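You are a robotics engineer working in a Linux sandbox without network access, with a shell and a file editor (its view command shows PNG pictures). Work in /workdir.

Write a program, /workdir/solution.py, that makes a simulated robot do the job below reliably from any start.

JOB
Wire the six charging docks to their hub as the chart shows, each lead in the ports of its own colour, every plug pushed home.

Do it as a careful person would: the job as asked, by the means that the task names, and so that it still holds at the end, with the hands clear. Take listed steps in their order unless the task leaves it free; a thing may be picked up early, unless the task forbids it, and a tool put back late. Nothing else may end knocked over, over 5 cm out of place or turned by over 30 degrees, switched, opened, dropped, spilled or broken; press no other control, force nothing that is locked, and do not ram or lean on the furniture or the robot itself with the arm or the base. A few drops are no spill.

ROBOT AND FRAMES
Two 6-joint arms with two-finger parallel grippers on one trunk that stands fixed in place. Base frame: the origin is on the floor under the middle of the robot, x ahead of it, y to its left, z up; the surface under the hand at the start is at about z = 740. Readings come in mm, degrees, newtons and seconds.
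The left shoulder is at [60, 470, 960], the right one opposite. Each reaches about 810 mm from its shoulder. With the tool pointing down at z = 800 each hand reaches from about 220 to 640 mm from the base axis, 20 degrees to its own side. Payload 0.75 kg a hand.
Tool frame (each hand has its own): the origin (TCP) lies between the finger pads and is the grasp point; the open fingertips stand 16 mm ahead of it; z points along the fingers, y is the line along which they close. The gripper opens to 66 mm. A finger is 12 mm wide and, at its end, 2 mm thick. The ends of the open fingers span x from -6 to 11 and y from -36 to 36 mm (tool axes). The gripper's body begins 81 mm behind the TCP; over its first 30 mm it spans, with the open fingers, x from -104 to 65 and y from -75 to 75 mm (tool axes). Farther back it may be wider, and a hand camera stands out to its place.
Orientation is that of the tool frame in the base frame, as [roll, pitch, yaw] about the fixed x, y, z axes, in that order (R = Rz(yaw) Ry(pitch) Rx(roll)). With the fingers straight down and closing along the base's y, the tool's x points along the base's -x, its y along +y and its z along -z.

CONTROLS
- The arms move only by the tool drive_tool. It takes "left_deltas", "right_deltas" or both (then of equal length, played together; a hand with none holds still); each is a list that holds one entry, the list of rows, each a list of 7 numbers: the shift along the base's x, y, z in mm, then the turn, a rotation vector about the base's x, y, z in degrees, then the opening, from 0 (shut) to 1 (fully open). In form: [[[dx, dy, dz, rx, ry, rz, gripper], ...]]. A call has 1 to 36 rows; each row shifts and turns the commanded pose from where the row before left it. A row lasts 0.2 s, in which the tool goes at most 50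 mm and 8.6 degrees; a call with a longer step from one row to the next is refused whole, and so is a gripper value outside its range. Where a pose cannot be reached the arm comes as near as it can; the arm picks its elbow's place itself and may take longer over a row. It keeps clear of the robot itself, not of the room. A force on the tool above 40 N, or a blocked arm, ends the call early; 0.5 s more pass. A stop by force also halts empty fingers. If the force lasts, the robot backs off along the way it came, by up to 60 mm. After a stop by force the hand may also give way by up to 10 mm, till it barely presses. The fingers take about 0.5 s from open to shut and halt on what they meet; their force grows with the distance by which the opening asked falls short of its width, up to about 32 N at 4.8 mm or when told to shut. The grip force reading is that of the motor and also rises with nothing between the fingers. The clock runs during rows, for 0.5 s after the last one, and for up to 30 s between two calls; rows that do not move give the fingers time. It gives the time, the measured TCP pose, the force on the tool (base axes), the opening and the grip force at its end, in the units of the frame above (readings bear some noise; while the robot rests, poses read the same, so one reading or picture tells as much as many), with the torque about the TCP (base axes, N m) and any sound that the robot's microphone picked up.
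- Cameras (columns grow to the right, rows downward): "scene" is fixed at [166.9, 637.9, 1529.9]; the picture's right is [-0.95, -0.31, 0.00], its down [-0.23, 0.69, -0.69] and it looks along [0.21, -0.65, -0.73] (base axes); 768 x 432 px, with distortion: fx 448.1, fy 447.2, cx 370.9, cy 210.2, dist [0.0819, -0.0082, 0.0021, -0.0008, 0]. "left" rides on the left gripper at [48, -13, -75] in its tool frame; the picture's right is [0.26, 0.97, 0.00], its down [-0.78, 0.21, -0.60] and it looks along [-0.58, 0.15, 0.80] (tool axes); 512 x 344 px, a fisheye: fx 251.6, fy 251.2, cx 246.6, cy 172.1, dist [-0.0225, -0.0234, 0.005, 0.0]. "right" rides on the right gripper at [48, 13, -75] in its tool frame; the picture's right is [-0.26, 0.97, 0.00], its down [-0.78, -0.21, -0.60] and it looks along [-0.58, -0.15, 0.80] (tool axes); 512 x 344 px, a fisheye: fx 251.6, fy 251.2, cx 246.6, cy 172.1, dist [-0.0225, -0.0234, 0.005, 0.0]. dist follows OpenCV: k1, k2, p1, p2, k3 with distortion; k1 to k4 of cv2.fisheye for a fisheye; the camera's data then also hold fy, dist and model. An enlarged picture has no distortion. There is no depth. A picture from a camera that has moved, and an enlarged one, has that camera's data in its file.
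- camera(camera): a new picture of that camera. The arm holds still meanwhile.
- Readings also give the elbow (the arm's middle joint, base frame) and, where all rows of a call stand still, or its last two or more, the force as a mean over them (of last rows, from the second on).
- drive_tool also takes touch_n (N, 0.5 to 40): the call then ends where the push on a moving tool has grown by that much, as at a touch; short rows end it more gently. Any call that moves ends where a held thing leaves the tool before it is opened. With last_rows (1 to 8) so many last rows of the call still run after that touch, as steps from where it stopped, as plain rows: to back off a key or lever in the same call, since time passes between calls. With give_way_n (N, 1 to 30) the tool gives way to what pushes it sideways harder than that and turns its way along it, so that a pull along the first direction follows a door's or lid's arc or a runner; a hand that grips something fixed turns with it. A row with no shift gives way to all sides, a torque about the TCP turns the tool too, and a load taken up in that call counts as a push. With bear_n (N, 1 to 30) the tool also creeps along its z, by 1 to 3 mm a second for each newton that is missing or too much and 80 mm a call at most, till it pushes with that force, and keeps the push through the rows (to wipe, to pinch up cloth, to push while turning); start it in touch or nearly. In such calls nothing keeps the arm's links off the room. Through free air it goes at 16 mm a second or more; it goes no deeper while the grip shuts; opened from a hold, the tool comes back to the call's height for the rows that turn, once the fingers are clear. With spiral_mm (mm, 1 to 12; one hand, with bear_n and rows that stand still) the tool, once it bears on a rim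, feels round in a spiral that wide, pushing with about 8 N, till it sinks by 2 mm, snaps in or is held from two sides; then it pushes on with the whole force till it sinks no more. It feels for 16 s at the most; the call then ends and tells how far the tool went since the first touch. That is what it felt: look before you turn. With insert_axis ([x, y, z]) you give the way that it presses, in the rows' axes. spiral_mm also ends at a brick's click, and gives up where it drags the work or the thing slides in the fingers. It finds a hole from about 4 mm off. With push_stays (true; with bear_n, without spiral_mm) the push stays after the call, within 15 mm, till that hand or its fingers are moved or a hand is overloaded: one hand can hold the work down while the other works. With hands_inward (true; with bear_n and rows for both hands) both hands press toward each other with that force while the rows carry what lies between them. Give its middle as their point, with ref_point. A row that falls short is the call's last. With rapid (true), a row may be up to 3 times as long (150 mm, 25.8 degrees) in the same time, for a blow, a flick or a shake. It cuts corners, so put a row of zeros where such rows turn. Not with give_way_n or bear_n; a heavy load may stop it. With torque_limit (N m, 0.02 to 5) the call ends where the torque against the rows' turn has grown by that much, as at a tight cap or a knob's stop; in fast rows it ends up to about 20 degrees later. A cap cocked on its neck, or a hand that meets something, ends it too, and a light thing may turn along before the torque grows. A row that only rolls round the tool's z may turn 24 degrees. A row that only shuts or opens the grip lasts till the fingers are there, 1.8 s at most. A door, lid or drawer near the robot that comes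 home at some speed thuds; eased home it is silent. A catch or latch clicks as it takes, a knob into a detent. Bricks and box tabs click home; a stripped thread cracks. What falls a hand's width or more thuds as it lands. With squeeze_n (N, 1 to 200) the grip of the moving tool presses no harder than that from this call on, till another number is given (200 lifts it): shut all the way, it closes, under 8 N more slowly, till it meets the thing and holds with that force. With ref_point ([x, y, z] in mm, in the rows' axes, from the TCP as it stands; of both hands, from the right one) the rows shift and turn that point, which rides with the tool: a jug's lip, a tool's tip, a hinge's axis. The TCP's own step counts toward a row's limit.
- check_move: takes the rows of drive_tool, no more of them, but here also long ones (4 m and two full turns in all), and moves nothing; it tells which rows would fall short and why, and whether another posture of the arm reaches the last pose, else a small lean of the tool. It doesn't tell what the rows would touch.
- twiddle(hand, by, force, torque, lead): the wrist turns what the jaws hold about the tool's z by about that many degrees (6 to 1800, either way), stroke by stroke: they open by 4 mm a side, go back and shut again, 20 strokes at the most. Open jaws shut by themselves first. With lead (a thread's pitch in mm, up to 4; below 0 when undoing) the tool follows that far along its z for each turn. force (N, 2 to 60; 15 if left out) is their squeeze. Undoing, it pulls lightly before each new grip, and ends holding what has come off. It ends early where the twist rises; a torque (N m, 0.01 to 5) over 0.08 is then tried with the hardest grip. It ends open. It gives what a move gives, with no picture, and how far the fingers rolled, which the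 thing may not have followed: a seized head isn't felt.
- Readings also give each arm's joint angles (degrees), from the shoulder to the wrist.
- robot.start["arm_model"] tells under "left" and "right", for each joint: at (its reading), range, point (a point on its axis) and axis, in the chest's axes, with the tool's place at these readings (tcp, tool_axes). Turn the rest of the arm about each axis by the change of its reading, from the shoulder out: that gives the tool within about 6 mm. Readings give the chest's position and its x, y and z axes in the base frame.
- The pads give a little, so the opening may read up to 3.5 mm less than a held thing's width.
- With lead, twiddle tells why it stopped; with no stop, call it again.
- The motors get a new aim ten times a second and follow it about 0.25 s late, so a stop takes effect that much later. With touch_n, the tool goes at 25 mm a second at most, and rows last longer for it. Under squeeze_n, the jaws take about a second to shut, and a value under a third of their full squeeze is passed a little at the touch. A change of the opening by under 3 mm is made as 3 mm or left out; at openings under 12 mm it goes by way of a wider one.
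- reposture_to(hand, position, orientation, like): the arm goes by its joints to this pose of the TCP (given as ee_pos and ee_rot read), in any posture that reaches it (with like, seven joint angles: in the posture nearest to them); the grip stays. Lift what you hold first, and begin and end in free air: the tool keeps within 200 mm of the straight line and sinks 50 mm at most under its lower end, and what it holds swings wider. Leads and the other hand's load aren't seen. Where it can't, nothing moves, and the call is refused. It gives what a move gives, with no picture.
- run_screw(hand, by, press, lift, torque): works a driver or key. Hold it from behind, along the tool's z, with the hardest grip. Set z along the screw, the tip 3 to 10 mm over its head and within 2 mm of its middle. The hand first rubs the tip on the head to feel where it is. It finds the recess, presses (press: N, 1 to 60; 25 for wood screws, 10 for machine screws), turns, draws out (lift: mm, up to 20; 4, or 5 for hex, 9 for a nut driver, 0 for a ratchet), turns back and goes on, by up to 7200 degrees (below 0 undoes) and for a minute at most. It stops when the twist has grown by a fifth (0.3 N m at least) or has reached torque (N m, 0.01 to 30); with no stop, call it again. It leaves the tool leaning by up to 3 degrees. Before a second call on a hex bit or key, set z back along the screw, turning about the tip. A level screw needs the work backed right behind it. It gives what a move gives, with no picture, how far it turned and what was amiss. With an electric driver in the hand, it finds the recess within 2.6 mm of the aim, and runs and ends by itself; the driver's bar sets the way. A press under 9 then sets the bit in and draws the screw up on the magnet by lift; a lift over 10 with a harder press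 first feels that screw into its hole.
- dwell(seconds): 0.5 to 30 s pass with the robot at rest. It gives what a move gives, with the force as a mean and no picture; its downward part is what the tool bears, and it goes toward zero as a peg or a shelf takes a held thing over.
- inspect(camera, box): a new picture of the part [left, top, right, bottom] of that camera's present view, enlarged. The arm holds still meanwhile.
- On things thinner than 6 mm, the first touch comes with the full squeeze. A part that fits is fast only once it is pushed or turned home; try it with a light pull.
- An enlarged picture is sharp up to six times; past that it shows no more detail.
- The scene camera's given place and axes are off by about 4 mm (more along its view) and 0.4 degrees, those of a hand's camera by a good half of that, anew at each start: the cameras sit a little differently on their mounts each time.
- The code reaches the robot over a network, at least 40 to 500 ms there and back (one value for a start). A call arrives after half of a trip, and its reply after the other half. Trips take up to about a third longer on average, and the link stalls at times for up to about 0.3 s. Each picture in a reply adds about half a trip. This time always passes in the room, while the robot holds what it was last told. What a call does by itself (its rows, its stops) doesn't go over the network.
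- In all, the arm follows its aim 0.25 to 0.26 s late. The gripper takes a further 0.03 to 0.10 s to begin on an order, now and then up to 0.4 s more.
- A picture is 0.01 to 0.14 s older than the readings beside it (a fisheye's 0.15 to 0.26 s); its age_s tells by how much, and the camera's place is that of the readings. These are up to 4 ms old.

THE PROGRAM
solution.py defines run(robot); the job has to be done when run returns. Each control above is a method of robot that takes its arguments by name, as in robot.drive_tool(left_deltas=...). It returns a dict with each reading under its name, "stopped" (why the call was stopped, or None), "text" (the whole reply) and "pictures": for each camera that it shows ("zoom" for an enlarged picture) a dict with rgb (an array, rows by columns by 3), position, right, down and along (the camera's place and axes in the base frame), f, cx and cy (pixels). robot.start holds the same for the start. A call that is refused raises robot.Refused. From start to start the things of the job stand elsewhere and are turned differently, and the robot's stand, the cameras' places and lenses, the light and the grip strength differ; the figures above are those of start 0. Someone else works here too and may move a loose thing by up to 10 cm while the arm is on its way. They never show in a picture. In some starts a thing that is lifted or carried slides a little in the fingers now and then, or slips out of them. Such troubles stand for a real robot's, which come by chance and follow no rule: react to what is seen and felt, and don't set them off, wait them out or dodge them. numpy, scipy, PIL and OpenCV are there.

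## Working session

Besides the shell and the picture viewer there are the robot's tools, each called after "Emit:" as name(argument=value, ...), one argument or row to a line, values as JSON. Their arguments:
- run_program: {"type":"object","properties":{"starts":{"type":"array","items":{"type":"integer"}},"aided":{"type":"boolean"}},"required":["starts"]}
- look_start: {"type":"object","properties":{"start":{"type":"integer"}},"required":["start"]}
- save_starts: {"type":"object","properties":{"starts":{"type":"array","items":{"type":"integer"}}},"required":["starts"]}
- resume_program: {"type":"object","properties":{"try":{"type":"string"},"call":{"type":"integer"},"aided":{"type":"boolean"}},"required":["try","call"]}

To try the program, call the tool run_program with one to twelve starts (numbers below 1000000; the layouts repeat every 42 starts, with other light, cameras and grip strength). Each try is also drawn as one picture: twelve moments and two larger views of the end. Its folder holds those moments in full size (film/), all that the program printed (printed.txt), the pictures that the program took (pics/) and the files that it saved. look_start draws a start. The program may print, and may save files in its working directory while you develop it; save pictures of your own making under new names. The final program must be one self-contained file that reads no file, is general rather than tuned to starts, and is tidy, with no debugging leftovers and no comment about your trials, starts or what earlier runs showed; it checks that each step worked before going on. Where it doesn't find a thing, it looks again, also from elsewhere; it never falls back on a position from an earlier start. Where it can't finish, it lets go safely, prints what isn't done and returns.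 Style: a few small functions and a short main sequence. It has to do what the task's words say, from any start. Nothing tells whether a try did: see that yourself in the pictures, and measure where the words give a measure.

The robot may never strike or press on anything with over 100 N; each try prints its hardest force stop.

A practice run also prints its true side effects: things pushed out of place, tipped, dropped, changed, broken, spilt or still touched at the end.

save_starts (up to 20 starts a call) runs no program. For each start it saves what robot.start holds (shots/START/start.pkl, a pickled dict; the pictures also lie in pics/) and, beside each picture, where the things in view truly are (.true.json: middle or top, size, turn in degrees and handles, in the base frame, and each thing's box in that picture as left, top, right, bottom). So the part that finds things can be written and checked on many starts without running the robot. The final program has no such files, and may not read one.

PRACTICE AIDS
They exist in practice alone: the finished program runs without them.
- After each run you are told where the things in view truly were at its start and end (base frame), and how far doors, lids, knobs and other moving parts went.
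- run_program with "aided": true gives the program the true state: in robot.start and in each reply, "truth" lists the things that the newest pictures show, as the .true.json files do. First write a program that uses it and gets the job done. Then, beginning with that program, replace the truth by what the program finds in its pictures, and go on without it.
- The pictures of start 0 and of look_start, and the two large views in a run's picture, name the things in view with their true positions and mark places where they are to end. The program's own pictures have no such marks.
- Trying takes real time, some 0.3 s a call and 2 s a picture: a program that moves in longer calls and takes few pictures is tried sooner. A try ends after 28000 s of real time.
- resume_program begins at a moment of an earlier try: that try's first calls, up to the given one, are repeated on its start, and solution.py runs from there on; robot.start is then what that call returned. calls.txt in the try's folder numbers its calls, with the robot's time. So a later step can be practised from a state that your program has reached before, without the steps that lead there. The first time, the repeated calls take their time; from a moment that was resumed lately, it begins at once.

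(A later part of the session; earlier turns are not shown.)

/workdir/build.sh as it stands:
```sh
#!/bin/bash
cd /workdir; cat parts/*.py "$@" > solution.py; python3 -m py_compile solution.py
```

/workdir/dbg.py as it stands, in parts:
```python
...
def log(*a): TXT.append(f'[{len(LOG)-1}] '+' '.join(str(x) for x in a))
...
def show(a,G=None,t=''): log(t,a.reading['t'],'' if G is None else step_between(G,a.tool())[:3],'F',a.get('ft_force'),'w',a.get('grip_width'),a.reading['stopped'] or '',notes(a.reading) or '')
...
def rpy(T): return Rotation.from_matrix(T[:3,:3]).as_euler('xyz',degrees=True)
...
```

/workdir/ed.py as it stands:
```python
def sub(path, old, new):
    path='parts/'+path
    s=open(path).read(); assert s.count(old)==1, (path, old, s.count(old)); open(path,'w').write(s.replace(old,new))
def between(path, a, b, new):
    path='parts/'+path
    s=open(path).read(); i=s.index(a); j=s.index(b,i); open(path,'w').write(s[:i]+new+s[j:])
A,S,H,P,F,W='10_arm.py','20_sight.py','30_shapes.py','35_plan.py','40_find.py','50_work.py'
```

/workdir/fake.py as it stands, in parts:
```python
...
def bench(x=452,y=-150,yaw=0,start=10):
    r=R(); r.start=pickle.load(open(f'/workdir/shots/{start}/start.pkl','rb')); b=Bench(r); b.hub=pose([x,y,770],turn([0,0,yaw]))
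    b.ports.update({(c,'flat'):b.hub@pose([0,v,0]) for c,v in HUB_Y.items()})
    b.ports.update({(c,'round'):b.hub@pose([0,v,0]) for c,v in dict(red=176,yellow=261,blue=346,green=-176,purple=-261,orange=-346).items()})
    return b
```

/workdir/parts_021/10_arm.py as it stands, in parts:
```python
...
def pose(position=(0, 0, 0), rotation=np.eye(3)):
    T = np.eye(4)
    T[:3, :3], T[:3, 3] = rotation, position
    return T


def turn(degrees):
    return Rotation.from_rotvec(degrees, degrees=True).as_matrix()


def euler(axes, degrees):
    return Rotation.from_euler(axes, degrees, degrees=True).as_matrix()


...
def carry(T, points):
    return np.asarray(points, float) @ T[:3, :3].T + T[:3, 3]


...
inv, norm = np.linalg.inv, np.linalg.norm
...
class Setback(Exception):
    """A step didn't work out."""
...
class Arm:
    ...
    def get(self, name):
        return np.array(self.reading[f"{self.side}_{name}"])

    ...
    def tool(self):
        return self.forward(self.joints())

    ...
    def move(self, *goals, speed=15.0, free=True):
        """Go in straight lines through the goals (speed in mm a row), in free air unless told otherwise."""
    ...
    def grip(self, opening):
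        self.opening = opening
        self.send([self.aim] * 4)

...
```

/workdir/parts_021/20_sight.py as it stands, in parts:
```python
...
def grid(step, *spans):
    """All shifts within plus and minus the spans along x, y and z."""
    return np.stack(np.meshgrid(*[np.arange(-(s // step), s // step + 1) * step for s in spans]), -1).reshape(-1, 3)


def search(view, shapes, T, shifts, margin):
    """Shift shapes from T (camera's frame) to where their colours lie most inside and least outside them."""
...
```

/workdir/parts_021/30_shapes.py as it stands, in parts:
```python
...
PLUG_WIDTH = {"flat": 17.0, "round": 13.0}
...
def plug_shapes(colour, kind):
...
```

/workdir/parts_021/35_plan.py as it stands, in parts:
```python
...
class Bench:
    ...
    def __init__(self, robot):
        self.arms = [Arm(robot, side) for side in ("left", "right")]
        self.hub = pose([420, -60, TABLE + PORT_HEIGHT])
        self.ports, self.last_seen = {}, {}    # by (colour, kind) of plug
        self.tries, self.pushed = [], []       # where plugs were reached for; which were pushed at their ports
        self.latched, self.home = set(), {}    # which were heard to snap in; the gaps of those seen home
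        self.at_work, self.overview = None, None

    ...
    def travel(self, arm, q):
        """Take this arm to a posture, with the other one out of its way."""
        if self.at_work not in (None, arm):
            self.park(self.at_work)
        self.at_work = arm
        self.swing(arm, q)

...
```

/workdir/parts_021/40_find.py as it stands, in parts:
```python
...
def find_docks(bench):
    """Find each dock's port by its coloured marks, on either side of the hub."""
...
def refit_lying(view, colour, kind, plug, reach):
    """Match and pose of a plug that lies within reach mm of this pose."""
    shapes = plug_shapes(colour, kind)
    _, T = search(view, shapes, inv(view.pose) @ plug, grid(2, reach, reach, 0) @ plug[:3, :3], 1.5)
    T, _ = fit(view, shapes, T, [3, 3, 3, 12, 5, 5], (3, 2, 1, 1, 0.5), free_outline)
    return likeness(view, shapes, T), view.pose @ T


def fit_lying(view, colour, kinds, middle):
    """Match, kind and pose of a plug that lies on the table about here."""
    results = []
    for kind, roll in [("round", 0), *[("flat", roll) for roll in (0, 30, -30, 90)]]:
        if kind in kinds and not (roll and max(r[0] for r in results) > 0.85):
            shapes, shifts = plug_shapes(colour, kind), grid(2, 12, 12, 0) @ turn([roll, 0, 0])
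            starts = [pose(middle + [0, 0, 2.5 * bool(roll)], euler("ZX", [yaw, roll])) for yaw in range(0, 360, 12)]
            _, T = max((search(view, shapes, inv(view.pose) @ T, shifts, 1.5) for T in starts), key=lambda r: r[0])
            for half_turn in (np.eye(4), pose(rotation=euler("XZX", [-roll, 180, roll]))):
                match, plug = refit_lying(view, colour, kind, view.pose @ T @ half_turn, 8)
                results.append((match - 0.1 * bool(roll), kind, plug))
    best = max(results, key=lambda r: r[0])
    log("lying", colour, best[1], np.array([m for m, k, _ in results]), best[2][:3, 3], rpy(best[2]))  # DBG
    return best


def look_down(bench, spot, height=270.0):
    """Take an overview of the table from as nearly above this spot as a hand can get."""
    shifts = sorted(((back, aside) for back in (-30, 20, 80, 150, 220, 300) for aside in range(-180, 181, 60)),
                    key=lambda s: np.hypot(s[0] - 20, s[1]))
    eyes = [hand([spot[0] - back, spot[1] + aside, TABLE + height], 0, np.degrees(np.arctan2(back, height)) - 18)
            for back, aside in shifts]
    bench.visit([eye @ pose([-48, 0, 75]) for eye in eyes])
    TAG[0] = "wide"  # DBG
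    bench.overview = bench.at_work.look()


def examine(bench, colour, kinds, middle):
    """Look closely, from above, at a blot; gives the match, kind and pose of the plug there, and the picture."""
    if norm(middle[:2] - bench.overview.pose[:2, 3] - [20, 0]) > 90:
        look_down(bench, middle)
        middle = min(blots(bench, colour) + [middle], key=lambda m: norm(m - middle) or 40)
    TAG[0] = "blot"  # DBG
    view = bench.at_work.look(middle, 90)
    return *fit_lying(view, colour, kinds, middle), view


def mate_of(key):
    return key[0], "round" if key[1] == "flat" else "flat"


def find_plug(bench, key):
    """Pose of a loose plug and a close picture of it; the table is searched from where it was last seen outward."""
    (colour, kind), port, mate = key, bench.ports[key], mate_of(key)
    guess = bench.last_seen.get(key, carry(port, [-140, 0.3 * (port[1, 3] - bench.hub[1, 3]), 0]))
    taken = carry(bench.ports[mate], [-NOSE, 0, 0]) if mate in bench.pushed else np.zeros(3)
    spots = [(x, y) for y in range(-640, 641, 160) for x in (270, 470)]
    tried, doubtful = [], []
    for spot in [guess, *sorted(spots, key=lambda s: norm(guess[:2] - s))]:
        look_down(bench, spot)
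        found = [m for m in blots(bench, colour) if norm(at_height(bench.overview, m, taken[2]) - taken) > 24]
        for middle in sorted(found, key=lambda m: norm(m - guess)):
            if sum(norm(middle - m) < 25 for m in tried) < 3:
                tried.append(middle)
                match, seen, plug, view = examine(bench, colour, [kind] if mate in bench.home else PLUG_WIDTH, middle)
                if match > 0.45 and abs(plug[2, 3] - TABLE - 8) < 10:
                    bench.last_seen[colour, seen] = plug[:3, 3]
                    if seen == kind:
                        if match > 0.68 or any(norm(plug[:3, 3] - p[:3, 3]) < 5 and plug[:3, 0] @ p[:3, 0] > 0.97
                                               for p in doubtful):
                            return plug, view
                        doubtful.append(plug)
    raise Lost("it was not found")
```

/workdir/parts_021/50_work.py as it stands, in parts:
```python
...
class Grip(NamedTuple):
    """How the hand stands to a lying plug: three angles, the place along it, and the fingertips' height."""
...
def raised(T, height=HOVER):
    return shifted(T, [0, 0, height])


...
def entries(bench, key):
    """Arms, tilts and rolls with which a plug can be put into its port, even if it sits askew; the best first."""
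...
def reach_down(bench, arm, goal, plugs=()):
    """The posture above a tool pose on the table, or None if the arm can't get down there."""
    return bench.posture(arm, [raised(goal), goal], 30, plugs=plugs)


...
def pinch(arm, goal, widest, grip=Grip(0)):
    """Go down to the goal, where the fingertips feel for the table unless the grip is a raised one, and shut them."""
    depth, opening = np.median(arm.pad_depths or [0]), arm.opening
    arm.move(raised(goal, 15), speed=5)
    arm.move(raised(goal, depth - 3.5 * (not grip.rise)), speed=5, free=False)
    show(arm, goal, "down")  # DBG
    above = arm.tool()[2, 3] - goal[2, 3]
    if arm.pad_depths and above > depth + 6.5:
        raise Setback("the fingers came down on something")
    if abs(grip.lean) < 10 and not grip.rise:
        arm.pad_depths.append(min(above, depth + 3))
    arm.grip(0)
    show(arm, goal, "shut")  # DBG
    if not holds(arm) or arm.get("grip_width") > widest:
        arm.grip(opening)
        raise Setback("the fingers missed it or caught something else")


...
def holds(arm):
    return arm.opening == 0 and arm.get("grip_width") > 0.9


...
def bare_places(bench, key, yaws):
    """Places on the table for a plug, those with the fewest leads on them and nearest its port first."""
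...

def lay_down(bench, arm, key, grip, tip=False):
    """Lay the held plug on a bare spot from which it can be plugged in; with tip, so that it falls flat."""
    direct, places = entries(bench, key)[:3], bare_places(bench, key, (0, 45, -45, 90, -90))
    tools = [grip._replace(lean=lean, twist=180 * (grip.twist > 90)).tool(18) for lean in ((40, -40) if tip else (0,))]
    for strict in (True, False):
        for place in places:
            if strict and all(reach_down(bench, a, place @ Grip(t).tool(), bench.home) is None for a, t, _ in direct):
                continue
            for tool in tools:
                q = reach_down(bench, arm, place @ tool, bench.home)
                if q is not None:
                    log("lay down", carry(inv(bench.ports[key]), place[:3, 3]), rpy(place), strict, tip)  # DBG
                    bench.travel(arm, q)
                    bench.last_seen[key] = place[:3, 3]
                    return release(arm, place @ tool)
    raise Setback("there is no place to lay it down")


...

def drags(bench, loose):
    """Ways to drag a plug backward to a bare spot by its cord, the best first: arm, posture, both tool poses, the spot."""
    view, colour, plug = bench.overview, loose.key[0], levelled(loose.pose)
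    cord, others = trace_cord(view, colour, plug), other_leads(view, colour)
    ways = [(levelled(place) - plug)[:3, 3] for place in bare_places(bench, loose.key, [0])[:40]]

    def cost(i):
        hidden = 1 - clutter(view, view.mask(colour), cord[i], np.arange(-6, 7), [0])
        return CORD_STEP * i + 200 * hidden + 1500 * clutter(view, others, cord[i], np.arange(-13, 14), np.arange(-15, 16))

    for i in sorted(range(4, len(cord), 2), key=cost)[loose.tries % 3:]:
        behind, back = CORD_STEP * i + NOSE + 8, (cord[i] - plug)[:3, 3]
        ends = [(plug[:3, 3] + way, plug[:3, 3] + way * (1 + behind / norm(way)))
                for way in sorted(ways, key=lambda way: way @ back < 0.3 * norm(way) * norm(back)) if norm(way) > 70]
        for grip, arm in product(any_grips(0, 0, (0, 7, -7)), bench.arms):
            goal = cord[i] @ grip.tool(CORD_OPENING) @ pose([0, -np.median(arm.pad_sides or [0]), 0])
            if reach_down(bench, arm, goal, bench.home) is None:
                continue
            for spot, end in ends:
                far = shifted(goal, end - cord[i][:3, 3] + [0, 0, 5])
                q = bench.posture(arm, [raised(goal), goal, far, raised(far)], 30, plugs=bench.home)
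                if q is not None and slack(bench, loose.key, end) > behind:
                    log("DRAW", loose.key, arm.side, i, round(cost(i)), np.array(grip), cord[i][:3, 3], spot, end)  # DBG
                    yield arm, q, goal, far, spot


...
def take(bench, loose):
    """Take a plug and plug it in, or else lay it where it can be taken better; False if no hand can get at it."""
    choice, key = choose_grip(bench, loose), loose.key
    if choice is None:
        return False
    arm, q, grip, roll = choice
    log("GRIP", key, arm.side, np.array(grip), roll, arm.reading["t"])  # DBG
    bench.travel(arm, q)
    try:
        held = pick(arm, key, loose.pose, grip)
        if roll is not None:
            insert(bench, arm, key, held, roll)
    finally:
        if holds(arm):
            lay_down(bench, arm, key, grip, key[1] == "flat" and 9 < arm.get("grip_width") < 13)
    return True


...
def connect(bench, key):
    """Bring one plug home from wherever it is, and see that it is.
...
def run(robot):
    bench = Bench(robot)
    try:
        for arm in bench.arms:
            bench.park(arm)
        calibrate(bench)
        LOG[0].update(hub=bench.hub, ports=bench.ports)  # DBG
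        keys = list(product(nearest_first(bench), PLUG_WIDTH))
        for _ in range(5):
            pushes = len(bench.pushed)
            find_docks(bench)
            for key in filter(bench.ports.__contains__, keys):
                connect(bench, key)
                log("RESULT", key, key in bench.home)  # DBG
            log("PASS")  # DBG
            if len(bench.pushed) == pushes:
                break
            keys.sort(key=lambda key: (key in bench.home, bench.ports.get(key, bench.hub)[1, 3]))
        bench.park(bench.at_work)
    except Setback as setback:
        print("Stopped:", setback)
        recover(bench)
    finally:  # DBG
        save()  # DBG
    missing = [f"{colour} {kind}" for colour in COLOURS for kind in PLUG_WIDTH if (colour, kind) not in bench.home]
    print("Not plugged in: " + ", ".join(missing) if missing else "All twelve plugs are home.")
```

```bash
cd /workdir && cat > p1.py <<'E'
from ed import *
between(F,'def fit_lying(','def look_down(','''def fit_lying(view, colour, kinds, middle, leeway):
    """Match, kind and pose of a plug that lies on the table about here.

    A flat plug that stands on its edge looks much like a round one, and is favoured by the leeway.
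    """
    results = []
    for kind, roll, bonus in (("round", 0, 0), ("flat", 0, 0), ("flat", 90, leeway), ("flat", 30, -0.1), ("flat", -30, -0.1)):
        if kind in kinds and not (bonus < 0 and max(r[0] for r in results) > 0.85):
            shapes, shifts = plug_shapes(colour, kind), grid(2, 12, 12, 0) @ turn([roll, 0, 0])
            starts = [pose(middle + [0, 0, 2.5 * bool(roll)], euler("ZX", [yaw, roll])) for yaw in range(0, 360, 12)]
            _, T = max((search(view, shapes, inv(view.pose) @ T, shifts, 1.5) for T in starts), key=lambda r: r[0])
            for half_turn in (np.eye(4), pose(rotation=euler("XZX", [-roll, 180, roll]))):
                match, plug = refit_lying(view, colour, kind, view.pose @ T @ half_turn, 8)
                results.append((match + bonus, kind, plug))
    best = max(results, key=lambda r: r[0])
    log("lying", colour, best[1], np.array([m for m, k, _ in results]), best[2][:3, 3], rpy(best[2]))  # DBG
    return best


''')
sub(F,'def examine(bench, colour, kinds, middle):','def examine(bench, colour, kinds, middle, leeway):')
sub(F,'fit_lying(view, colour, kinds, middle), view','fit_lying(view, colour, kinds, middle, leeway), view')
sub(F,'''            if sum(norm(middle - m) < 25 for m in tried) < 3:
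                tried.append(middle)
                match, seen, plug, view = examine(bench, colour, [kind] if mate in bench.home else PLUG_WIDTH, middle)
''','''            looks = sum(norm(middle - m) < 25 for m in tried)
            if looks < 3:
                tried.append(middle)
                match, seen, plug, view = examine(bench, colour, kinds, middle, 0.035 * looks - 0.02)
''')
sub(F,'''    tried, doubtful = [], []
''','''    kinds, tried, doubtful = [kind] if mate in bench.home else PLUG_WIDTH, [], []
''')
E
python3 p1.py; cat t20.py | head -40
```

```text
import glob,re,sys
from solution import *
from multiprocessing import Pool
def hyp(v,c,kind,T0):
    shapes=plug_shapes(c,kind)
    _,T=search(v,shapes,inv(v.pose)@T0,grid(2,4,4,0)@T0[:3,:3],1.5)
    T,m=fit(v,shapes,T,[3,3,3,12,5,5],(3,2,1,1,.5),free_outline)
    return likeness(v,shapes,T),m[0],(v.pose@T)[2,3]
def one(a):
    run,k,c,P,lab=a; L=load(run); v=getview(L[k]); lv=levelled(P)
    return lab,run,k,c,hyp(v,c,'round',lv),hyp(v,c,'flat',lv@pose([0,0,2.5],turn([90,0,0])))
if __name__=='__main__':
    jobs=[]
    for run in [r.split('/')[1] for p in ('021','022','020') for r in sorted(glob.glob(f'runs/{p}*'))]:
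        txt=open(f'runs/{run}/log.txt').read(); seen=[]
        for m in re.finditer(r'\[(\d+)\] lying (\w+) (\w+) \[([^\]]*)\] \[([^\]]*)\] \[([^\]]*)\]',txt):
            k,c,kind=int(m[1]),m[2],m[3]; P=pose(np.array(m[5].split(),float),euler('xyz',np.array(m[6].split(),float)))
            if max(map(float,m[4].split()))<.7: continue
            standing=kind=='flat' and abs(roll_of(P))>60 or (run,k) in [('021_start6',x) for x in(61,65,70,160)]+[('021_start8',x) for x in(78,87,92,97)]
            if standing: jobs.append((run,k,c,P,'S'))
            elif kind=='round' and sum(norm(P[:3,3]-s)<5 for s in seen)<2: jobs.append((run,k,c,P,'R')); seen.append(P[:3,3])
    R=Pool(4).map(one,jobs); pickle.dump(R,open('t20.pkl','wb'))
    for lab in 'SR':
        r=sorted([x for x in R if x[0]==lab],key=lambda x:(x[5][1]-x[4][1])*(1 if lab=='S' else -1)); print(lab,len(r))
        for x in r[:16]: print('  ',x[1:4],np.array(x[4]),np.array(x[5]))
        print(' dlike',np.percentile([x[5][0]-x[4][0] for x in r],[0,5,50,95,100]),'dhit',np.percentile([x[5][1]-x[4][1] for x in r],[0,5,50,95,100]))
```

```bash
cd /workdir && diff parts_021/40_find.py parts/40_find.py; diff parts_021/50_work.py parts/50_work.py | head
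```

```text
168,169c168,172
< def fit_lying(view, colour, kinds, middle):
<     """Match, kind and pose of a plug that lies on the table about here."""
---
> def fit_lying(view, colour, kinds, middle, leeway):
>     """Match, kind and pose of a plug that lies on the table about here.
> 
>     A flat plug that stands on its edge looks much like a round one, and is favoured by the leeway.
>     """
171,172c174,175
<     for kind, roll in [("round", 0), *[("flat", roll) for roll in (0, 30, -30, 90)]]:
<         if kind in kinds and not (roll and max(r[0] for r in results) > 0.85):
---
>     for kind, roll, bonus in (("round", 0, 0), ("flat", 0, 0), ("flat", 90, leeway), ("flat", 30, -0.1), ("flat", -30, -0.1)):
>         if kind in kinds and not (bonus < 0 and max(r[0] for r in results) > 0.85):
178c181
<                 results.append((match - 0.1 * bool(roll), kind, plug))
---
>                 results.append((match + bonus, kind, plug))
195c198
< def examine(bench, colour, kinds, middle):
---
> def examine(bench, colour, kinds, middle, leeway):
202c205
<     return *fit_lying(view, colour, kinds, middle), view
---
>     return *fit_lying(view, colour, kinds, middle, leeway), view
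215c218
<     tried, doubtful = [], []
---
>     kinds, tried, doubtful = [kind] if mate in bench.home else PLUG_WIDTH, [], []
220c223,224
<             if sum(norm(middle - m) < 25 for m in tried) < 3:
---
>             looks = sum(norm(middle - m) < 25 for m in tried)
>             if looks < 3:
222c226
<                 match, seen, plug, view = examine(bench, colour, [kind] if mate in bench.home else PLUG_WIDTH, middle)
---
>                 match, seen, plug, view = examine(bench, colour, kinds, middle, 0.035 * looks - 0.02)
```

```bash
cd /workdir && cat > p1.py <<'E'
from ed import *
sub(F,'not (bonus < 0 and max','not (abs(roll) == 30 and max')
between(W,'def lay_down(','def drags(','''def lay_down(bench, arm, key, grip):
    """Lay the held plug on a bare spot from which it can be plugged in.

    A flat plug that is held on its edge is laid in line with its lead and leant over, so that it falls flat.
    """
    yaws, leans = (0, 45, -45, 90, -90), (0,)
    if key[1] == "flat" and 9 < arm.get("grip_width") < 13:
        inward = np.sign(bench.hub[1, 3] - bench.ports.get(mate_of(key), bench.hub)[1, 3]) or 1
        yaws, leans, bench.lean = (85 * inward, 70 * inward), (bench.lean, -bench.lean), -bench.lean
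    direct, places = entries(bench, key)[:3], bare_places(bench, key, yaws)
    for strict, lean, place in product((True, False), leans, places):
        goal = place @ grip._replace(lean=lean, twist=180 * (grip.twist > 90)).tool(18)
        q = reach_down(bench, arm, goal, bench.home)
        if q is not None and not (strict and all(reach_down(bench, other, place @ Grip(tilt).tool(), bench.home) is None
                                                 for other, tilt, _ in direct)):
            log("lay down", carry(inv(bench.ports[key]), place[:3, 3]), rpy(place), strict, lean)  # DBG
            bench.travel(arm, q)
            bench.last_seen[key] = place[:3, 3]
            return release(arm, goal)
    raise Setback("there is no place to lay it down")


def release(arm, goal):
    """Lower the hand to the goal, let go and rise again."""
    arm.move(raised(goal, np.median(arm.pad_depths or [0]) + 2), speed=8, free=False)
    arm.grip(30)
    arm.move(goal @ pose([0, 0, -22]), raised(goal), speed=10)


''')
sub(W,'''lay_down(bench, arm, key, grip, key[1] == "flat" and 9 < arm.get("grip_width") < 13)''','lay_down(bench, arm, key, grip)')
sub(P,'self.at_work, self.overview = None, None','self.at_work, self.overview, self.lean = None, None, 42')
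sub(W,'arm.get("grip_width") > 0.9','arm.get("grip_width") > 0.25')
sub(W,'''    arm.grip(0)
    show(arm, goal, "shut")''','''    if arm.get("ft_force")[2] > 13:
        arm.move(arm.tool(), free=False)
    arm.grip(0)
    show(arm, goal, "shut")''')
sub(W,'''        for _ in range(5):
            pushes = len(bench.pushed)
            find_docks(bench)
            for key in filter(bench.ports.__contains__, keys):
                connect(bench, key)
                log("RESULT", key, key in bench.home)  # DBG
            log("PASS")  # DBG
            if len(bench.pushed) == pushes:
                break
            keys.sort(key=lambda key: (key in bench.home, bench.ports.get(key, bench.hub)[1, 3]))
''','''        for round_ in range(6):
            pushes, late = len(bench.pushed), round_ > 1
            find_docks(bench)
            for key in filter(bench.ports.__contains__, keys):
                if key[1] == "flat" or mate_of(key) in bench.home or late:
                    connect(bench, key)
                    log("RESULT", key, key in bench.home)  # DBG
            log("PASS")  # DBG
            if len(bench.pushed) == pushes and (len(bench.home) == len(keys) or round_ > 2):
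                break
            keys.sort(key=lambda key: (key in bench.home, key[1], bench.ports.get(key, bench.hub)[1, 3]))
''')
E
python3 p1.py && ./build.sh dbg.py
```

```text
(no output)
```

Emit:
run_program(
  starts=[6,8,26,27,28,29,30,31,32,34,35,36],
)

```text
start 6: the program ran to its end; ended at 3912 s after 2742 calls; force stops 0; side effects: none; picture: runs/024_start6/film.png
truly, at the start (base frame, mm): blue lead middle [420.0, 246.0, 743.0]; flat blue plug middle [365.0, 82.0, 746.0], turned 175.0 degrees; round blue plug middle [393.0, 420.0, 746.0], turned -5.0 degrees; yellow lead middle [309.0, 137.0, 742.0]; flat yellow plug middle [295.0, -32.0, 746.0], turned 175.0 degrees; round yellow plug middle [322.0, 306.0, 746.0], turned -5.0 degrees; red lead middle [364.0, 148.0, 742.0]; flat red plug middle [345.0, -21.0, 746.0], turned 174.0 degrees; round red plug middle [383.0, 316.0, 746.0], turned -6.0 degrees; green lead middle [457.0, -365.0, 742.0]; flat green plug middle [431.0, -189.0, 746.0], turned 18.0 degrees; round green plug middle [535.0, -512.0, 746.0], turned -162.0 degrees; purple lead middle [270.0, -280.0, 742.0]; flat purple plug middle [276.0, -111.0, 746.0], turned -2.0 degrees; round purple plug middle [263.0, -450.0, 746.0], turned 178.0 degrees; orange lead middle [443.0, -278.0, 746.0]
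truly, at the end (base frame, mm): blue lead middle [409.0, 173.0, 753.0]; flat blue plug middle [487.0, 40.0, 769.0], turned -90.0 degrees; round blue plug middle [488.0, 295.0, 770.0], turned -91.0 degrees; yellow lead middle [419.0, 94.0, 751.0]; red lead middle [402.0, 56.0, 760.0]; flat red plug middle [487.0, 4.0, 770.0], turned -90.0 degrees; round red plug middle [488.0, 125.0, 770.0], turned -21.0 degrees; green lead middle [438.0, -124.0, 767.0]; purple lead middle [401.0, -226.0, 754.0]; flat purple plug middle [487.0, -140.0, 770.0], turned -89.0 degrees; round purple plug middle [488.0, -310.0, 770.0], turned -90.0 degrees; orange lead middle [434.0, -247.0, 756.0]; round orange plug middle [488.0, -395.0, 770.0], turned -91.0 degrees; lighted hand mirror middle [595.0, -395.0, 822.0], turned -90.0 degrees; lint remover middle [595.0, -310.0, 813.0], turned -90.0 degrees; cordless flosser middle [595.0, 295.0, 839.0], turned -90.0 degrees
{'GRIP': 67, '  from': 13, 'SETBACK': 12, 'STOPPED': 0, 'PRESS': 2, 'lay down': 50, 'RAKE': 14, 'DRAW': 14, 'REFUSED': 9, 'snap': 12}
All twelve plugs are home.

start 8: the program ran to its end; ended at 1670 s after 1100 calls; force stops 2, the hardest at 44 N; side effects: none; picture: runs/024_start8/film.png
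truly, at the start (base frame, mm): blue lead middle [354.0, 54.0, 742.0]; flat blue plug middle [359.0, -116.0, 746.0], turned -178.0 degrees; round blue plug middle [349.0, 223.0, 746.0], turned 2.0 degrees; yellow lead middle [280.0, 51.0, 742.0]; flat yellow plug middle [277.0, -119.0, 746.0], turned 179.0 degrees; round yellow plug middle [283.0, 220.0, 746.0], turned -1.0 degrees; red lead middle [467.0, -26.0, 742.0]; flat red plug middle [457.0, -196.0, 746.0], turned 177.0 degrees; round red plug middle [477.0, 143.0, 746.0], turned -3.0 degrees; green lead middle [431.0, -440.0, 742.0]; flat green plug middle [440.0, -271.0, 746.0], turned -3.0 degrees; round green plug middle [422.0, -610.0, 746.0], turned 177.0 degrees; purple lead middle [307.0, -472.0, 742.0]; flat purple plug middle [301.0, -303.0, 746.0], turned 2.0 degrees; round purple plug middle [313.0, -642.0, 746.0], turned -178.0 degrees; orange lead middle [472.0, -527.0, 742.0]
truly, at the end (base frame, mm): blue lead middle [420.0, 22.0, 760.0]; flat blue plug middle [487.0, -110.0, 770.0], turned -91.0 degrees; round blue plug middle [488.0, 145.0, 770.0], turned -90.0 degrees; yellow lead middle [416.0, -57.0, 760.0]; flat yellow plug middle [487.0, -182.0, 770.0], turned -90.0 degrees; round yellow plug middle [488.0, 60.0, 770.0], turned -90.0 degrees; red lead middle [397.0, -73.0, 753.0]; green lead middle [458.0, -282.0, 763.0]; flat green plug middle [487.0, -218.0, 770.0], turned 90.0 degrees; round green plug middle [488.0, -375.0, 770.0], turned -90.0 degrees; purple lead middle [467.0, -350.0, 755.0]; flat purple plug middle [487.0, -290.0, 771.0], turned -90.0 degrees; round purple plug middle [487.0, -460.0, 770.0], turned -91.0 degrees; orange lead middle [424.0, -401.0, 754.0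]; flat orange plug middle [487.0, -255.0, 770.0], turned -86.0 degrees; round orange plug middle [487.0, -545.0, 770.0], turned -91.0 degrees
{'GRIP': 27, '  from': 13, 'SETBACK': 7, 'STOPPED': 2, 'PRESS': 0, 'lay down': 11, 'RAKE': 1, 'DRAW': 8, 'REFUSED': 0, 'snap': 13}
All twelve plugs are home.

start 26: the program ran to its end; ended at 1017 s after 653 calls; force stops 0; side effects: none; picture: runs/024_start26/film.png
truly, at the start (base frame, mm): blue lead middle [413.0, 122.0, 743.0]; flat blue plug middle [374.0, -44.0, 746.0], turned 167.0 degrees; round blue plug middle [452.0, 286.0, 746.0], turned -11.0 degrees; yellow lead middle [352.0, 224.0, 742.0]; flat yellow plug middle [292.0, 65.0, 746.0], turned 159.0 degrees; round yellow plug middle [411.0, 383.0, 746.0], turned -21.0 degrees; red lead middle [441.0, 139.0, 743.0]; flat red plug middle [470.0, -29.0, 746.0], turned -172.0 degrees; round red plug middle [406.0, 304.0, 746.0], turned 11.0 degrees; green lead middle [456.0, -381.0, 742.0]; flat green plug middle [439.0, -212.0, 746.0], turned 6.0 degrees; round green plug middle [474.0, -550.0, 746.0], turned -174.0 degrees; purple lead middle [360.0, -291.0, 742.0]; flat purple plug middle [401.0, -128.0, 746.0], turned -14.0 degrees; round purple plug middle [318.0, -456.0, 746.0], turned 166.0 degrees; orange lead middle [282.0, -306.0, 742.0]
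truly, at the end (base frame, mm): blue lead middle [421.0, 123.0, 759.0]; flat blue plug middle [487.0, -9.0, 770.0], turned -92.0 degrees; round blue plug middle [487.0, 245.0, 770.0], turned -90.0 degrees; yellow lead middle [415.0, 42.0, 759.0]; flat yellow plug middle [487.0, -82.0, 770.0], turned -91.0 degrees; round yellow plug middle [488.0, 160.0, 770.0], turned -90.0 degrees; red lead middle [397.0, 20.0, 752.0]; flat red plug middle [487.0, -46.0, 770.0], turned -90.0 degrees; round red plug middle [488.0, 75.0, 770.0], turned -90.0 degrees; green lead middle [400.0, -214.0, 754.0]; flat green plug middle [487.0, -118.0, 770.0], turned -89.0 degrees; round green plug middle [488.0, -275.0, 770.0], turned -90.0 degrees; purple lead middle [407.0, -291.0, 758.0]; flat purple plug middle [487.0, -190.0, 770.0], turned -89.0 degrees; round purple plug middle [488.0, -360.0, 770.0], turned -90.0 degrees; orange lead middle [422.0, -303.0, 765.0]
{'GRIP': 14, '  from': 13, 'SETBACK': 0, 'STOPPED': 0, 'PRESS': 0, 'lay down': 2, 'RAKE': 0, 'DRAW': 1, 'REFUSED': 0, 'snap': 12}
All twelve plugs are home.

start 27: the program ran to its end; ended at 899 s after 659 calls; force stops 1, the hardest at 40 N; side effects: none; picture: runs/024_start27/film.png
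truly, at the start (base frame, mm): blue lead middle [374.0, 215.0, 742.0]; flat blue plug middle [380.0, 45.0, 746.0], turned -178.0 degrees; round blue plug middle [368.0, 385.0, 746.0], turned 2.0 degrees; yellow lead middle [283.0, 221.0, 742.0]; flat yellow plug middle [274.0, 51.0, 746.0], turned 177.0 degrees; round yellow plug middle [292.0, 390.0, 746.0], turned -3.0 degrees; red lead middle [449.0, 158.0, 742.0]; flat red plug middle [462.0, -12.0, 746.0], turned -176.0 degrees; round red plug middle [435.0, 327.0, 746.0], turned 4.0 degrees; green lead middle [407.0, -222.0, 742.0]; flat green plug middle [411.0, -53.0, 746.0], turned -1.0 degrees; round green plug middle [403.0, -392.0, 746.0], turned 179.0 degrees; purple lead middle [350.0, -332.0, 757.0]; flat purple plug middle [310.0, -170.0, 749.0], turned -74.0 degrees; round purple plug middle [407.0, -491.0, 747.0], turned -66.0 degrees; orange lead middle [341.0, -281.0, 742.0]
truly, at the end (base frame, mm): blue lead middle [417.0, 223.0, 758.0]; flat blue plug middle [487.0, 90.0, 770.0], turned -91.0 degrees; round blue plug middle [488.0, 345.0, 770.0], turned -90.0 degrees; yellow lead middle [416.0, 143.0, 756.0]; flat yellow plug middle [487.0, 18.0, 769.0], turned -91.0 degrees; round yellow plug middle [488.0, 260.0, 770.0], turned -90.0 degrees; red lead middle [411.0, 169.0, 755.0]; flat red plug middle [487.0, 54.0, 770.0], turned -90.0 degrees; round red plug middle [487.0, 176.0, 770.0], turned -92.0 degrees; green lead middle [398.0, -99.0, 753.0]; flat green plug middle [487.0, -18.0, 770.0], turned -90.0 degrees; round green plug middle [488.0, -175.0, 770.0], turned -90.0 degrees; purple lead middle [420.0, -198.0, 760.0]; flat purple plug middle [487.0, -90.0, 770.0], turned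 90.0 degrees; orange lead middle [435.0, -205.0, 758.0]; flat orange plug middle [487.0, -54.0, 770.0], turned -89.0 degrees
{'GRIP': 12, '  from': 12, 'SETBACK': 1, 'STOPPED': 1, 'PRESS': 1, 'lay down': 0, 'RAKE': 0, 'DRAW': 2, 'REFUSED': 0, 'snap': 12}
All twelve plugs are home.

start 28: the program ran to its end; ended at 856 s after 589 calls; force stops 0; side effects: none; picture: runs/024_start28/film.png
truly, at the start (base frame, mm): blue lead middle [377.0, 147.0, 742.0]; flat blue plug middle [380.0, -23.0, 746.0], turned -179.0 degrees; round blue plug middle [374.0, 316.0, 746.0], turned 1.0 degrees; yellow lead middle [328.0, 264.0, 742.0]; flat yellow plug middle [289.0, 99.0, 746.0], turned 165.0 degrees; round yellow plug middle [374.0, 427.0, 746.0], turned -15.0 degrees; red lead middle [436.0, 179.0, 742.0]; flat red plug middle [429.0, 10.0, 746.0], turned 178.0 degrees; round red plug middle [444.0, 348.0, 746.0], turned -3.0 degrees; green lead middle [463.0, -264.0, 742.0]; flat green plug middle [443.0, -96.0, 746.0], turned 7.0 degrees; round green plug middle [484.0, -433.0, 746.0], turned -173.0 degrees; purple lead middle [262.0, -289.0, 742.0]; flat purple plug middle [257.0, -120.0, 746.0], turned 2.0 degrees; round purple plug middle [266.0, -459.0, 746.0], turned -178.0 degrees; orange lead middle [352.0, -195.0, 742.0]
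truly, at the end (base frame, mm): blue lead middle [421.0, 172.0, 759.0]; flat blue plug middle [487.0, 40.0, 770.0], turned -90.0 degrees; round blue plug middle [488.0, 295.0, 770.0], turned -90.0 degrees; yellow lead middle [415.0, 93.0, 759.0]; round yellow plug middle [488.0, 210.0, 770.0], turned -91.0 degrees; red lead middle [396.0, 71.0, 752.0]; round red plug middle [488.0, 125.0, 770.0], turned -90.0 degrees; green lead middle [399.0, -151.0, 753.0]; flat green plug middle [487.0, -68.0, 770.0], turned -90.0 degrees; round green plug middle [488.0, -225.0, 770.0], turned -90.0 degrees; purple lead middle [401.0, -225.0, 757.0]; flat purple plug middle [487.0, -140.0, 770.0], turned -89.0 degrees; round purple plug middle [488.0, -310.0, 771.0], turned -90.0 degrees; orange lead middle [432.0, -256.0, 763.0]; flat orange plug middle [487.0, -105.0, 770.0], turned -89.0 degrees; round orange plug middle [488.0, -395.0, 770.0], turned -90.0 degrees
{'GRIP': 12, '  from': 13, 'SETBACK': 0, 'STOPPED': 0, 'PRESS': 0, 'lay down': 0, 'RAKE': 0, 'DRAW': 0, 'REFUSED': 0, 'snap': 12}
All twelve plugs are home.

start 29: the program ran to its end; ended at 788 s after 593 calls; force stops 0; side effects: none; picture: runs/024_start29/film.png
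truly, at the start (base frame, mm): blue lead middle [353.0, 129.0, 742.0]; flat blue plug middle [334.0, -40.0, 746.0], turned 174.0 degrees; round blue plug middle [371.0, 297.0, 746.0], turned -6.0 degrees; yellow lead middle [289.0, 40.0, 742.0]; flat yellow plug middle [294.0, -129.0, 746.0], turned -178.0 degrees; round yellow plug middle [284.0, 210.0, 746.0], turned 2.0 degrees; red lead middle [434.0, 54.0, 742.0]; flat red plug middle [431.0, -116.0, 746.0], turned 179.0 degrees; round red plug middle [435.0, 223.0, 746.0], turned -1.0 degrees; green lead middle [446.0, -416.0, 742.0]; flat green plug middle [411.0, -251.0, 746.0], turned 12.0 degrees; round green plug middle [482.0, -582.0, 746.0], turned -168.0 degrees; purple lead middle [363.0, -404.0, 744.0]; flat purple plug middle [314.0, -242.0, 746.0], turned 18.0 degrees; round purple plug middle [407.0, -568.0, 746.0], turned -167.0 degrees; orange lead middle [369.0, -349.0, 742.0]
truly, at the end (base frame, mm): blue lead middle [420.0, 71.0, 759.0]; flat blue plug middle [487.0, -60.0, 770.0], turned -90.0 degrees; round blue plug middle [488.0, 195.0, 770.0], turned -90.0 degrees; yellow lead middle [416.0, -8.0, 759.0]; round yellow plug middle [488.0, 110.0, 770.0], turned -90.0 degrees; red lead middle [398.0, -25.0, 752.0]; round red plug middle [488.0, 25.0, 770.0], turned -91.0 degrees; green lead middle [400.0, -254.0, 753.0]; round green plug middle [488.0, -325.0, 770.0], turned -90.0 degrees; purple lead middle [418.0, -347.0, 763.0]; round purple plug middle [488.0, -410.0, 770.0], turned 90.0 degrees; orange lead middle [432.0, -355.0, 762.0]; flat orange plug middle [487.0, -204.0, 770.0], turned -90.0 degrees; round orange plug middle [488.0, -495.0, 770.0], turned -91.0 degrees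; lighted hand mirror middle [595.0, -495.0, 822.0], turned -90.0 degrees; lint remover middle [595.0, -410.0, 813.0], turned -90.0 degrees
{'GRIP': 14, '  from': 13, 'SETBACK': 1, 'STOPPED': 0, 'PRESS': 0, 'lay down': 0, 'RAKE': 0, 'DRAW': 0, 'REFUSED': 0, 'snap': 12}
All twelve plugs are home.

start 30: the program ran to its end; ended at 831 s after 603 calls; force stops 0; side effects: none; picture: runs/024_start30/film.png
truly, at the start (base frame, mm): blue lead middle [378.0, 100.0, 742.0]; flat blue plug middle [368.0, -70.0, 746.0], turned 177.0 degrees; round blue plug middle [388.0, 269.0, 746.0], turned -3.0 degrees; yellow lead middle [326.0, 127.0, 742.0]; flat yellow plug middle [322.0, -43.0, 746.0], turned 179.0 degrees; round yellow plug middle [330.0, 296.0, 746.0], turned -1.0 degrees; red lead middle [438.0, 148.0, 742.0]; flat red plug middle [407.0, -20.0, 746.0], turned 170.0 degrees; round red plug middle [468.0, 314.0, 746.0], turned -10.0 degrees; green lead middle [418.0, -292.0, 742.0]; flat green plug middle [416.0, -123.0, 746.0], turned 1.0 degrees; round green plug middle [420.0, -462.0, 746.0], turned -179.0 degrees; purple lead middle [357.0, -416.0, 742.0]; flat purple plug middle [297.0, -258.0, 746.0], turned 21.0 degrees; round purple plug middle [418.0, -575.0, 746.0], turned -159.0 degrees; orange lead middle [463.0, -370.0, 742.0]
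truly, at the end (base frame, mm): blue lead middle [421.0, 122.0, 758.0]; flat blue plug middle [487.0, -10.0, 770.0], turned -90.0 degrees; round blue plug middle [488.0, 245.0, 770.0], turned -90.0 degrees; yellow lead middle [415.0, 42.0, 758.0]; flat yellow plug middle [487.0, -82.0, 770.0], turned -91.0 degrees; round yellow plug middle [487.0, 160.0, 769.0], turned -90.0 degrees; red lead middle [396.0, 17.0, 753.0]; flat red plug middle [487.0, -46.0, 770.0], turned -90.0 degrees; round red plug middle [488.0, 75.0, 770.0], turned -90.0 degrees; green lead middle [399.0, -199.0, 752.0]; flat green plug middle [487.0, -118.0, 770.0], turned -90.0 degrees; round green plug middle [488.0, -275.0, 770.0], turned -90.0 degrees; purple lead middle [401.0, -279.0, 754.0]; flat purple plug middle [487.0, -190.0, 770.0], turned -90.0 degrees; round purple plug middle [488.0, -360.0, 770.0], turned -90.0 degrees; orange lead middle [438.0, -307.0, 759.0]
{'GRIP': 13, '  from': 12, 'SETBACK': 0, 'STOPPED': 0, 'PRESS': 1, 'lay down': 1, 'RAKE': 0, 'DRAW': 0, 'REFUSED': 0, 'snap': 12}
All twelve plugs are home.

start 31: the program ran to its end; ended at 811 s after 563 calls; force stops 0; side effects: none; picture: runs/024_start31/film.png
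truly, at the start (base frame, mm): blue lead middle [384.0, 30.0, 742.0]; flat blue plug middle [385.0, -140.0, 746.0], turned -180.0 degrees; round blue plug middle [383.0, 199.0, 746.0], turned 0.0 degrees; yellow lead middle [321.0, 11.0, 742.0]; flat yellow plug middle [335.0, -158.0, 746.0], turned -175.0 degrees; round yellow plug middle [306.0, 180.0, 746.0], turned 5.0 degrees; red lead middle [464.0, -15.0, 742.0]; flat red plug middle [442.0, -184.0, 746.0], turned 172.0 degrees; round red plug middle [487.0, 153.0, 746.0], turned -8.0 degrees; green lead middle [502.0, -366.0, 742.0]; flat green plug middle [495.0, -198.0, 746.0], turned 2.0 degrees; round green plug middle [509.0, -537.0, 746.0], turned -178.0 degrees; purple lead middle [344.0, -484.0, 743.0]; flat purple plug middle [323.0, -313.0, 746.0], turned 6.0 degrees; round purple plug middle [364.0, -655.0, 746.0], turned -174.0 degrees; orange lead middle [348.0, -379.0, 743.0]
truly, at the end (base frame, mm): blue lead middle [470.0, 22.0, 759.0]; flat blue plug middle [537.0, -110.0, 769.0], turned -91.0 degrees; round blue plug middle [538.0, 145.0, 770.0], turned -90.0 degrees; yellow lead middle [464.0, -58.0, 760.0]; flat yellow plug middle [537.0, -182.0, 770.0], turned -91.0 degrees; round yellow plug middle [537.0, 60.0, 771.0], turned -91.0 degrees; red lead middle [445.0, -80.0, 753.0]; flat red plug middle [537.0, -146.0, 770.0], turned -90.0 degrees; round red plug middle [537.0, -25.0, 770.0], turned -91.0 degrees; green lead middle [449.0, -302.0, 752.0]; flat green plug middle [537.0, -218.0, 770.0], turned -90.0 degrees; round green plug middle [538.0, -375.0, 770.0], turned -90.0 degrees; purple lead middle [451.0, -377.0, 756.0]; flat purple plug middle [537.0, -290.0, 770.0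], turned -90.0 degrees; round purple plug middle [538.0, -460.0, 770.0], turned -90.0 degrees; orange lead middle [485.0, -406.0, 764.0]
{'GRIP': 12, '  from': 13, 'SETBACK': 0, 'STOPPED': 0, 'PRESS': 0, 'lay down': 0, 'RAKE': 0, 'DRAW': 0, 'REFUSED': 0, 'snap': 12}
All twelve plugs are home.

start 32: the program ran to its end; ended at 849 s after 550 calls; force stops 0; side effects: none; picture: runs/024_start32/film.png
truly, at the start (base frame, mm): blue lead middle [443.0, 225.0, 743.0]; flat blue plug middle [471.0, 62.0, 746.0], turned -166.0 degrees; round blue plug middle [390.0, 391.0, 746.0], turned 14.0 degrees; yellow lead middle [374.0, 109.0, 742.0]; flat yellow plug middle [366.0, -61.0, 746.0], turned 178.0 degrees; round yellow plug middle [381.0, 278.0, 746.0], turned -3.0 degrees; red lead middle [415.0, 130.0, 742.0]; flat red plug middle [407.0, -40.0, 746.0], turned 178.0 degrees; round red plug middle [421.0, 299.0, 746.0], turned -2.0 degrees; green lead middle [432.0, -324.0, 742.0]; flat green plug middle [457.0, -157.0, 746.0], turned -8.0 degrees; round green plug middle [408.0, -493.0, 746.0], turned 172.0 degrees; purple lead middle [276.0, -358.0, 742.0]; flat purple plug middle [289.0, -190.0, 746.0], turned -4.0 degrees; round purple plug middle [264.0, -528.0, 746.0], turned 176.0 degrees; orange lead middle [336.0, -199.0, 742.0]
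truly, at the end (base frame, mm): blue lead middle [418.0, 131.0, 752.0]; flat blue plug middle [487.0, -10.0, 770.0], turned -91.0 degrees; round blue plug middle [488.0, 245.0, 769.0], turned -90.0 degrees; yellow lead middle [418.0, 43.0, 755.0]; round yellow plug middle [488.0, 160.0, 770.0], turned -90.0 degrees; red lead middle [395.0, 24.0, 754.0]; flat red plug middle [487.0, -46.0, 770.0], turned -89.0 degrees; round red plug middle [488.0, 75.0, 770.0], turned -90.0 degrees; green lead middle [400.0, -203.0, 753.0]; purple lead middle [401.0, -276.0, 756.0]; round purple plug middle [488.0, -360.0, 770.0], turned -90.0 degrees; orange lead middle [434.0, -305.0, 764.0]; flat orange plug middle [487.0, -155.0, 770.0], turned -89.0 degrees; round orange plug middle [488.0, -445.0, 770.0], turned -90.0 degrees; lighted hand mirror middle [595.0, -445.0, 822.0], turned -90.0 degrees; lint remover middle [595.0, -360.0, 813.0], turned -90.0 degrees
{'GRIP': 12, '  from': 12, 'SETBACK': 0, 'STOPPED': 0, 'PRESS': 0, 'lay down': 0, 'RAKE': 0, 'DRAW': 0, 'REFUSED': 0, 'snap': 12}
All twelve plugs are home.

start 34: the program ran to its end; ended at 850 s after 618 calls; force stops 0; side effects: none; picture: runs/024_start34/film.png
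truly, at the start (base frame, mm): blue lead middle [364.0, 131.0, 742.0]; flat blue plug middle [352.0, -39.0, 746.0], turned 176.0 degrees; round blue plug middle [375.0, 300.0, 746.0], turned -4.0 degrees; yellow lead middle [338.0, 222.0, 742.0]; flat yellow plug middle [321.0, 54.0, 746.0], turned 172.0 degrees; round yellow plug middle [369.0, 389.0, 746.0], turned -8.0 degrees; red lead middle [462.0, 102.0, 742.0]; flat red plug middle [476.0, -67.0, 746.0], turned -175.0 degrees; round red plug middle [448.0, 271.0, 746.0], turned 5.0 degrees; green lead middle [414.0, -246.0, 742.0]; flat green plug middle [407.0, -77.0, 746.0], turned 2.0 degrees; round green plug middle [421.0, -416.0, 746.0], turned -178.0 degrees; purple lead middle [280.0, -354.0, 742.0]; flat purple plug middle [303.0, -187.0, 746.0], turned -8.0 degrees; round purple plug middle [258.0, -523.0, 746.0], turned 172.0 degrees; orange lead middle [360.0, -365.0, 742.0]
truly, at the end (base frame, mm): blue lead middle [421.0, 122.0, 758.0]; round blue plug middle [488.0, 245.0, 770.0], turned -90.0 degrees; yellow lead middle [415.0, 43.0, 758.0]; round yellow plug middle [488.0, 160.0, 769.0], turned -91.0 degrees; red lead middle [396.0, 20.0, 752.0]; round red plug middle [488.0, 75.0, 770.0], turned -90.0 degrees; green lead middle [401.0, -200.0, 754.0]; purple lead middle [400.0, -276.0, 758.0]; round purple plug middle [488.0, -360.0, 770.0], turned -90.0 degrees; orange lead middle [433.0, -306.0, 763.0]; flat orange plug middle [487.0, -155.0, 770.0], turned -89.0 degrees; round orange plug middle [488.0, -445.0, 770.0], turned -90.0 degrees; lighted hand mirror middle [595.0, -445.0, 822.0], turned -90.0 degrees; lint remover middle [595.0, -360.0, 813.0], turned -90.0 degrees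; nail buffer middle [595.0, -275.0, 814.0], turned -90.0 degrees; cordless flosser middle [595.0, 245.0, 839.0], turned -90.0 degrees
{'GRIP': 14, '  from': 13, 'SETBACK': 0, 'STOPPED': 0, 'PRESS': 0, 'lay down': 2, 'RAKE': 0, 'DRAW': 1, 'REFUSED': 0, 'snap': 12}
All twelve plugs are home.

start 35: the program ran to its end; ended at 707 s after 551 calls; force stops 0; side effects: none; picture: runs/024_start35/film.png
truly, at the start (base frame, mm): blue lead middle [358.0, 124.0, 742.0]; flat blue plug middle [371.0, -46.0, 746.0], turned -176.0 degrees; round blue plug middle [345.0, 292.0, 746.0], turned 4.0 degrees; yellow lead middle [354.0, 119.0, 742.0]; flat yellow plug middle [325.0, -49.0, 746.0], turned 170.0 degrees; round yellow plug middle [383.0, 285.0, 746.0], turned -10.0 degrees; red lead middle [445.0, 118.0, 742.0]; flat red plug middle [418.0, -50.0, 746.0], turned 171.0 degrees; round red plug middle [472.0, 285.0, 746.0], turned -9.0 degrees; green lead middle [411.0, -310.0, 742.0]; flat green plug middle [423.0, -141.0, 746.0], turned -4.0 degrees; round green plug middle [400.0, -480.0, 746.0], turned 176.0 degrees; purple lead middle [299.0, -233.0, 742.0]; flat purple plug middle [269.0, -67.0, 746.0], turned 10.0 degrees; round purple plug middle [329.0, -401.0, 746.0], turned -170.0 degrees; orange lead middle [360.0, -328.0, 742.0]
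truly, at the end (base frame, mm): blue lead middle [420.0, 122.0, 759.0]; flat blue plug middle [487.0, -10.0, 770.0], turned -91.0 degrees; round blue plug middle [488.0, 245.0, 770.0], turned -90.0 degrees; yellow lead middle [415.0, 42.0, 759.0]; round yellow plug middle [488.0, 160.0, 770.0], turned -90.0 degrees; red lead middle [396.0, 23.0, 752.0]; round red plug middle [488.0, 75.0, 770.0], turned -90.0 degrees; green lead middle [399.0, -201.0, 753.0]; round green plug middle [488.0, -275.0, 770.0], turned -90.0 degrees; purple lead middle [401.0, -275.0, 756.0]; flat purple plug middle [487.0, -190.0, 771.0], turned -90.0 degrees; round purple plug middle [488.0, -360.0, 770.0], turned -90.0 degrees; orange lead middle [434.0, -306.0, 765.0]; round orange plug middle [488.0, -445.0, 770.0], turned -91.0 degrees; lighted hand mirror middle [595.0, -445.0, 822.0], turned -90.0 degrees; lint remover middle [595.0, -360.0, 813.0], turned -90.0 degrees
{'GRIP': 12, '  from': 12, 'SETBACK': 0, 'STOPPED': 0, 'PRESS': 0, 'lay down': 0, 'RAKE': 0, 'DRAW': 0, 'REFUSED': 0, 'snap': 12}
All twelve plugs are home.

start 36: the program ran to its end; ended at 936 s after 582 calls; force stops 0; side effects: none; picture: runs/024_start36/film.png
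truly, at the start (base frame, mm): blue lead middle [340.0, 97.0, 742.0]; flat blue plug middle [338.0, -73.0, 746.0], turned 179.0 degrees; round blue plug middle [343.0, 266.0, 746.0], turned -1.0 degrees; yellow lead middle [279.0, 113.0, 742.0]; flat yellow plug middle [286.0, -57.0, 746.0], turned -178.0 degrees; round yellow plug middle [273.0, 282.0, 746.0], turned 2.0 degrees; red lead middle [462.0, 166.0, 742.0]; flat red plug middle [417.0, 2.0, 746.0], turned 162.0 degrees; round red plug middle [523.0, 325.0, 746.0], turned -18.0 degrees; green lead middle [413.0, -311.0, 742.0]; flat green plug middle [415.0, -142.0, 746.0], turned -1.0 degrees; round green plug middle [411.0, -481.0, 746.0], turned 179.0 degrees; purple lead middle [334.0, -401.0, 742.0]; flat purple plug middle [314.0, -233.0, 746.0], turned 7.0 degrees; round purple plug middle [353.0, -570.0, 746.0], turned -173.0 degrees; orange lead middle [306.0, -310.0, 742.0]
truly, at the end (base frame, mm): blue lead middle [420.0, 122.0, 760.0]; flat blue plug middle [487.0, -10.0, 770.0], turned -91.0 degrees; round blue plug middle [488.0, 245.0, 770.0], turned -90.0 degrees; yellow lead middle [415.0, 43.0, 759.0]; flat yellow plug middle [487.0, -82.0, 770.0], turned -91.0 degrees; round yellow plug middle [488.0, 160.0, 770.0], turned -90.0 degrees; red lead middle [395.0, 20.0, 752.0]; flat red plug middle [487.0, -47.0, 770.0], turned -88.0 degrees; round red plug middle [488.0, 75.0, 770.0], turned -90.0 degrees; green lead middle [399.0, -201.0, 752.0]; flat green plug middle [487.0, -118.0, 770.0], turned -91.0 degrees; round green plug middle [488.0, -275.0, 770.0], turned -90.0 degrees; purple lead middle [402.0, -277.0, 755.0]; flat purple plug middle [487.0, -190.0, 770.0], turned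 -90.0 degrees; round purple plug middle [488.0, -360.0, 770.0], turned -90.0 degrees; orange lead middle [430.0, -306.0, 765.0]
{'GRIP': 13, '  from': 13, 'SETBACK': 0, 'STOPPED': 0, 'PRESS': 0, 'lay down': 1, 'RAKE': 0, 'DRAW': 0, 'REFUSED': 0, 'snap': 12}
All twelve plugs are home.
```

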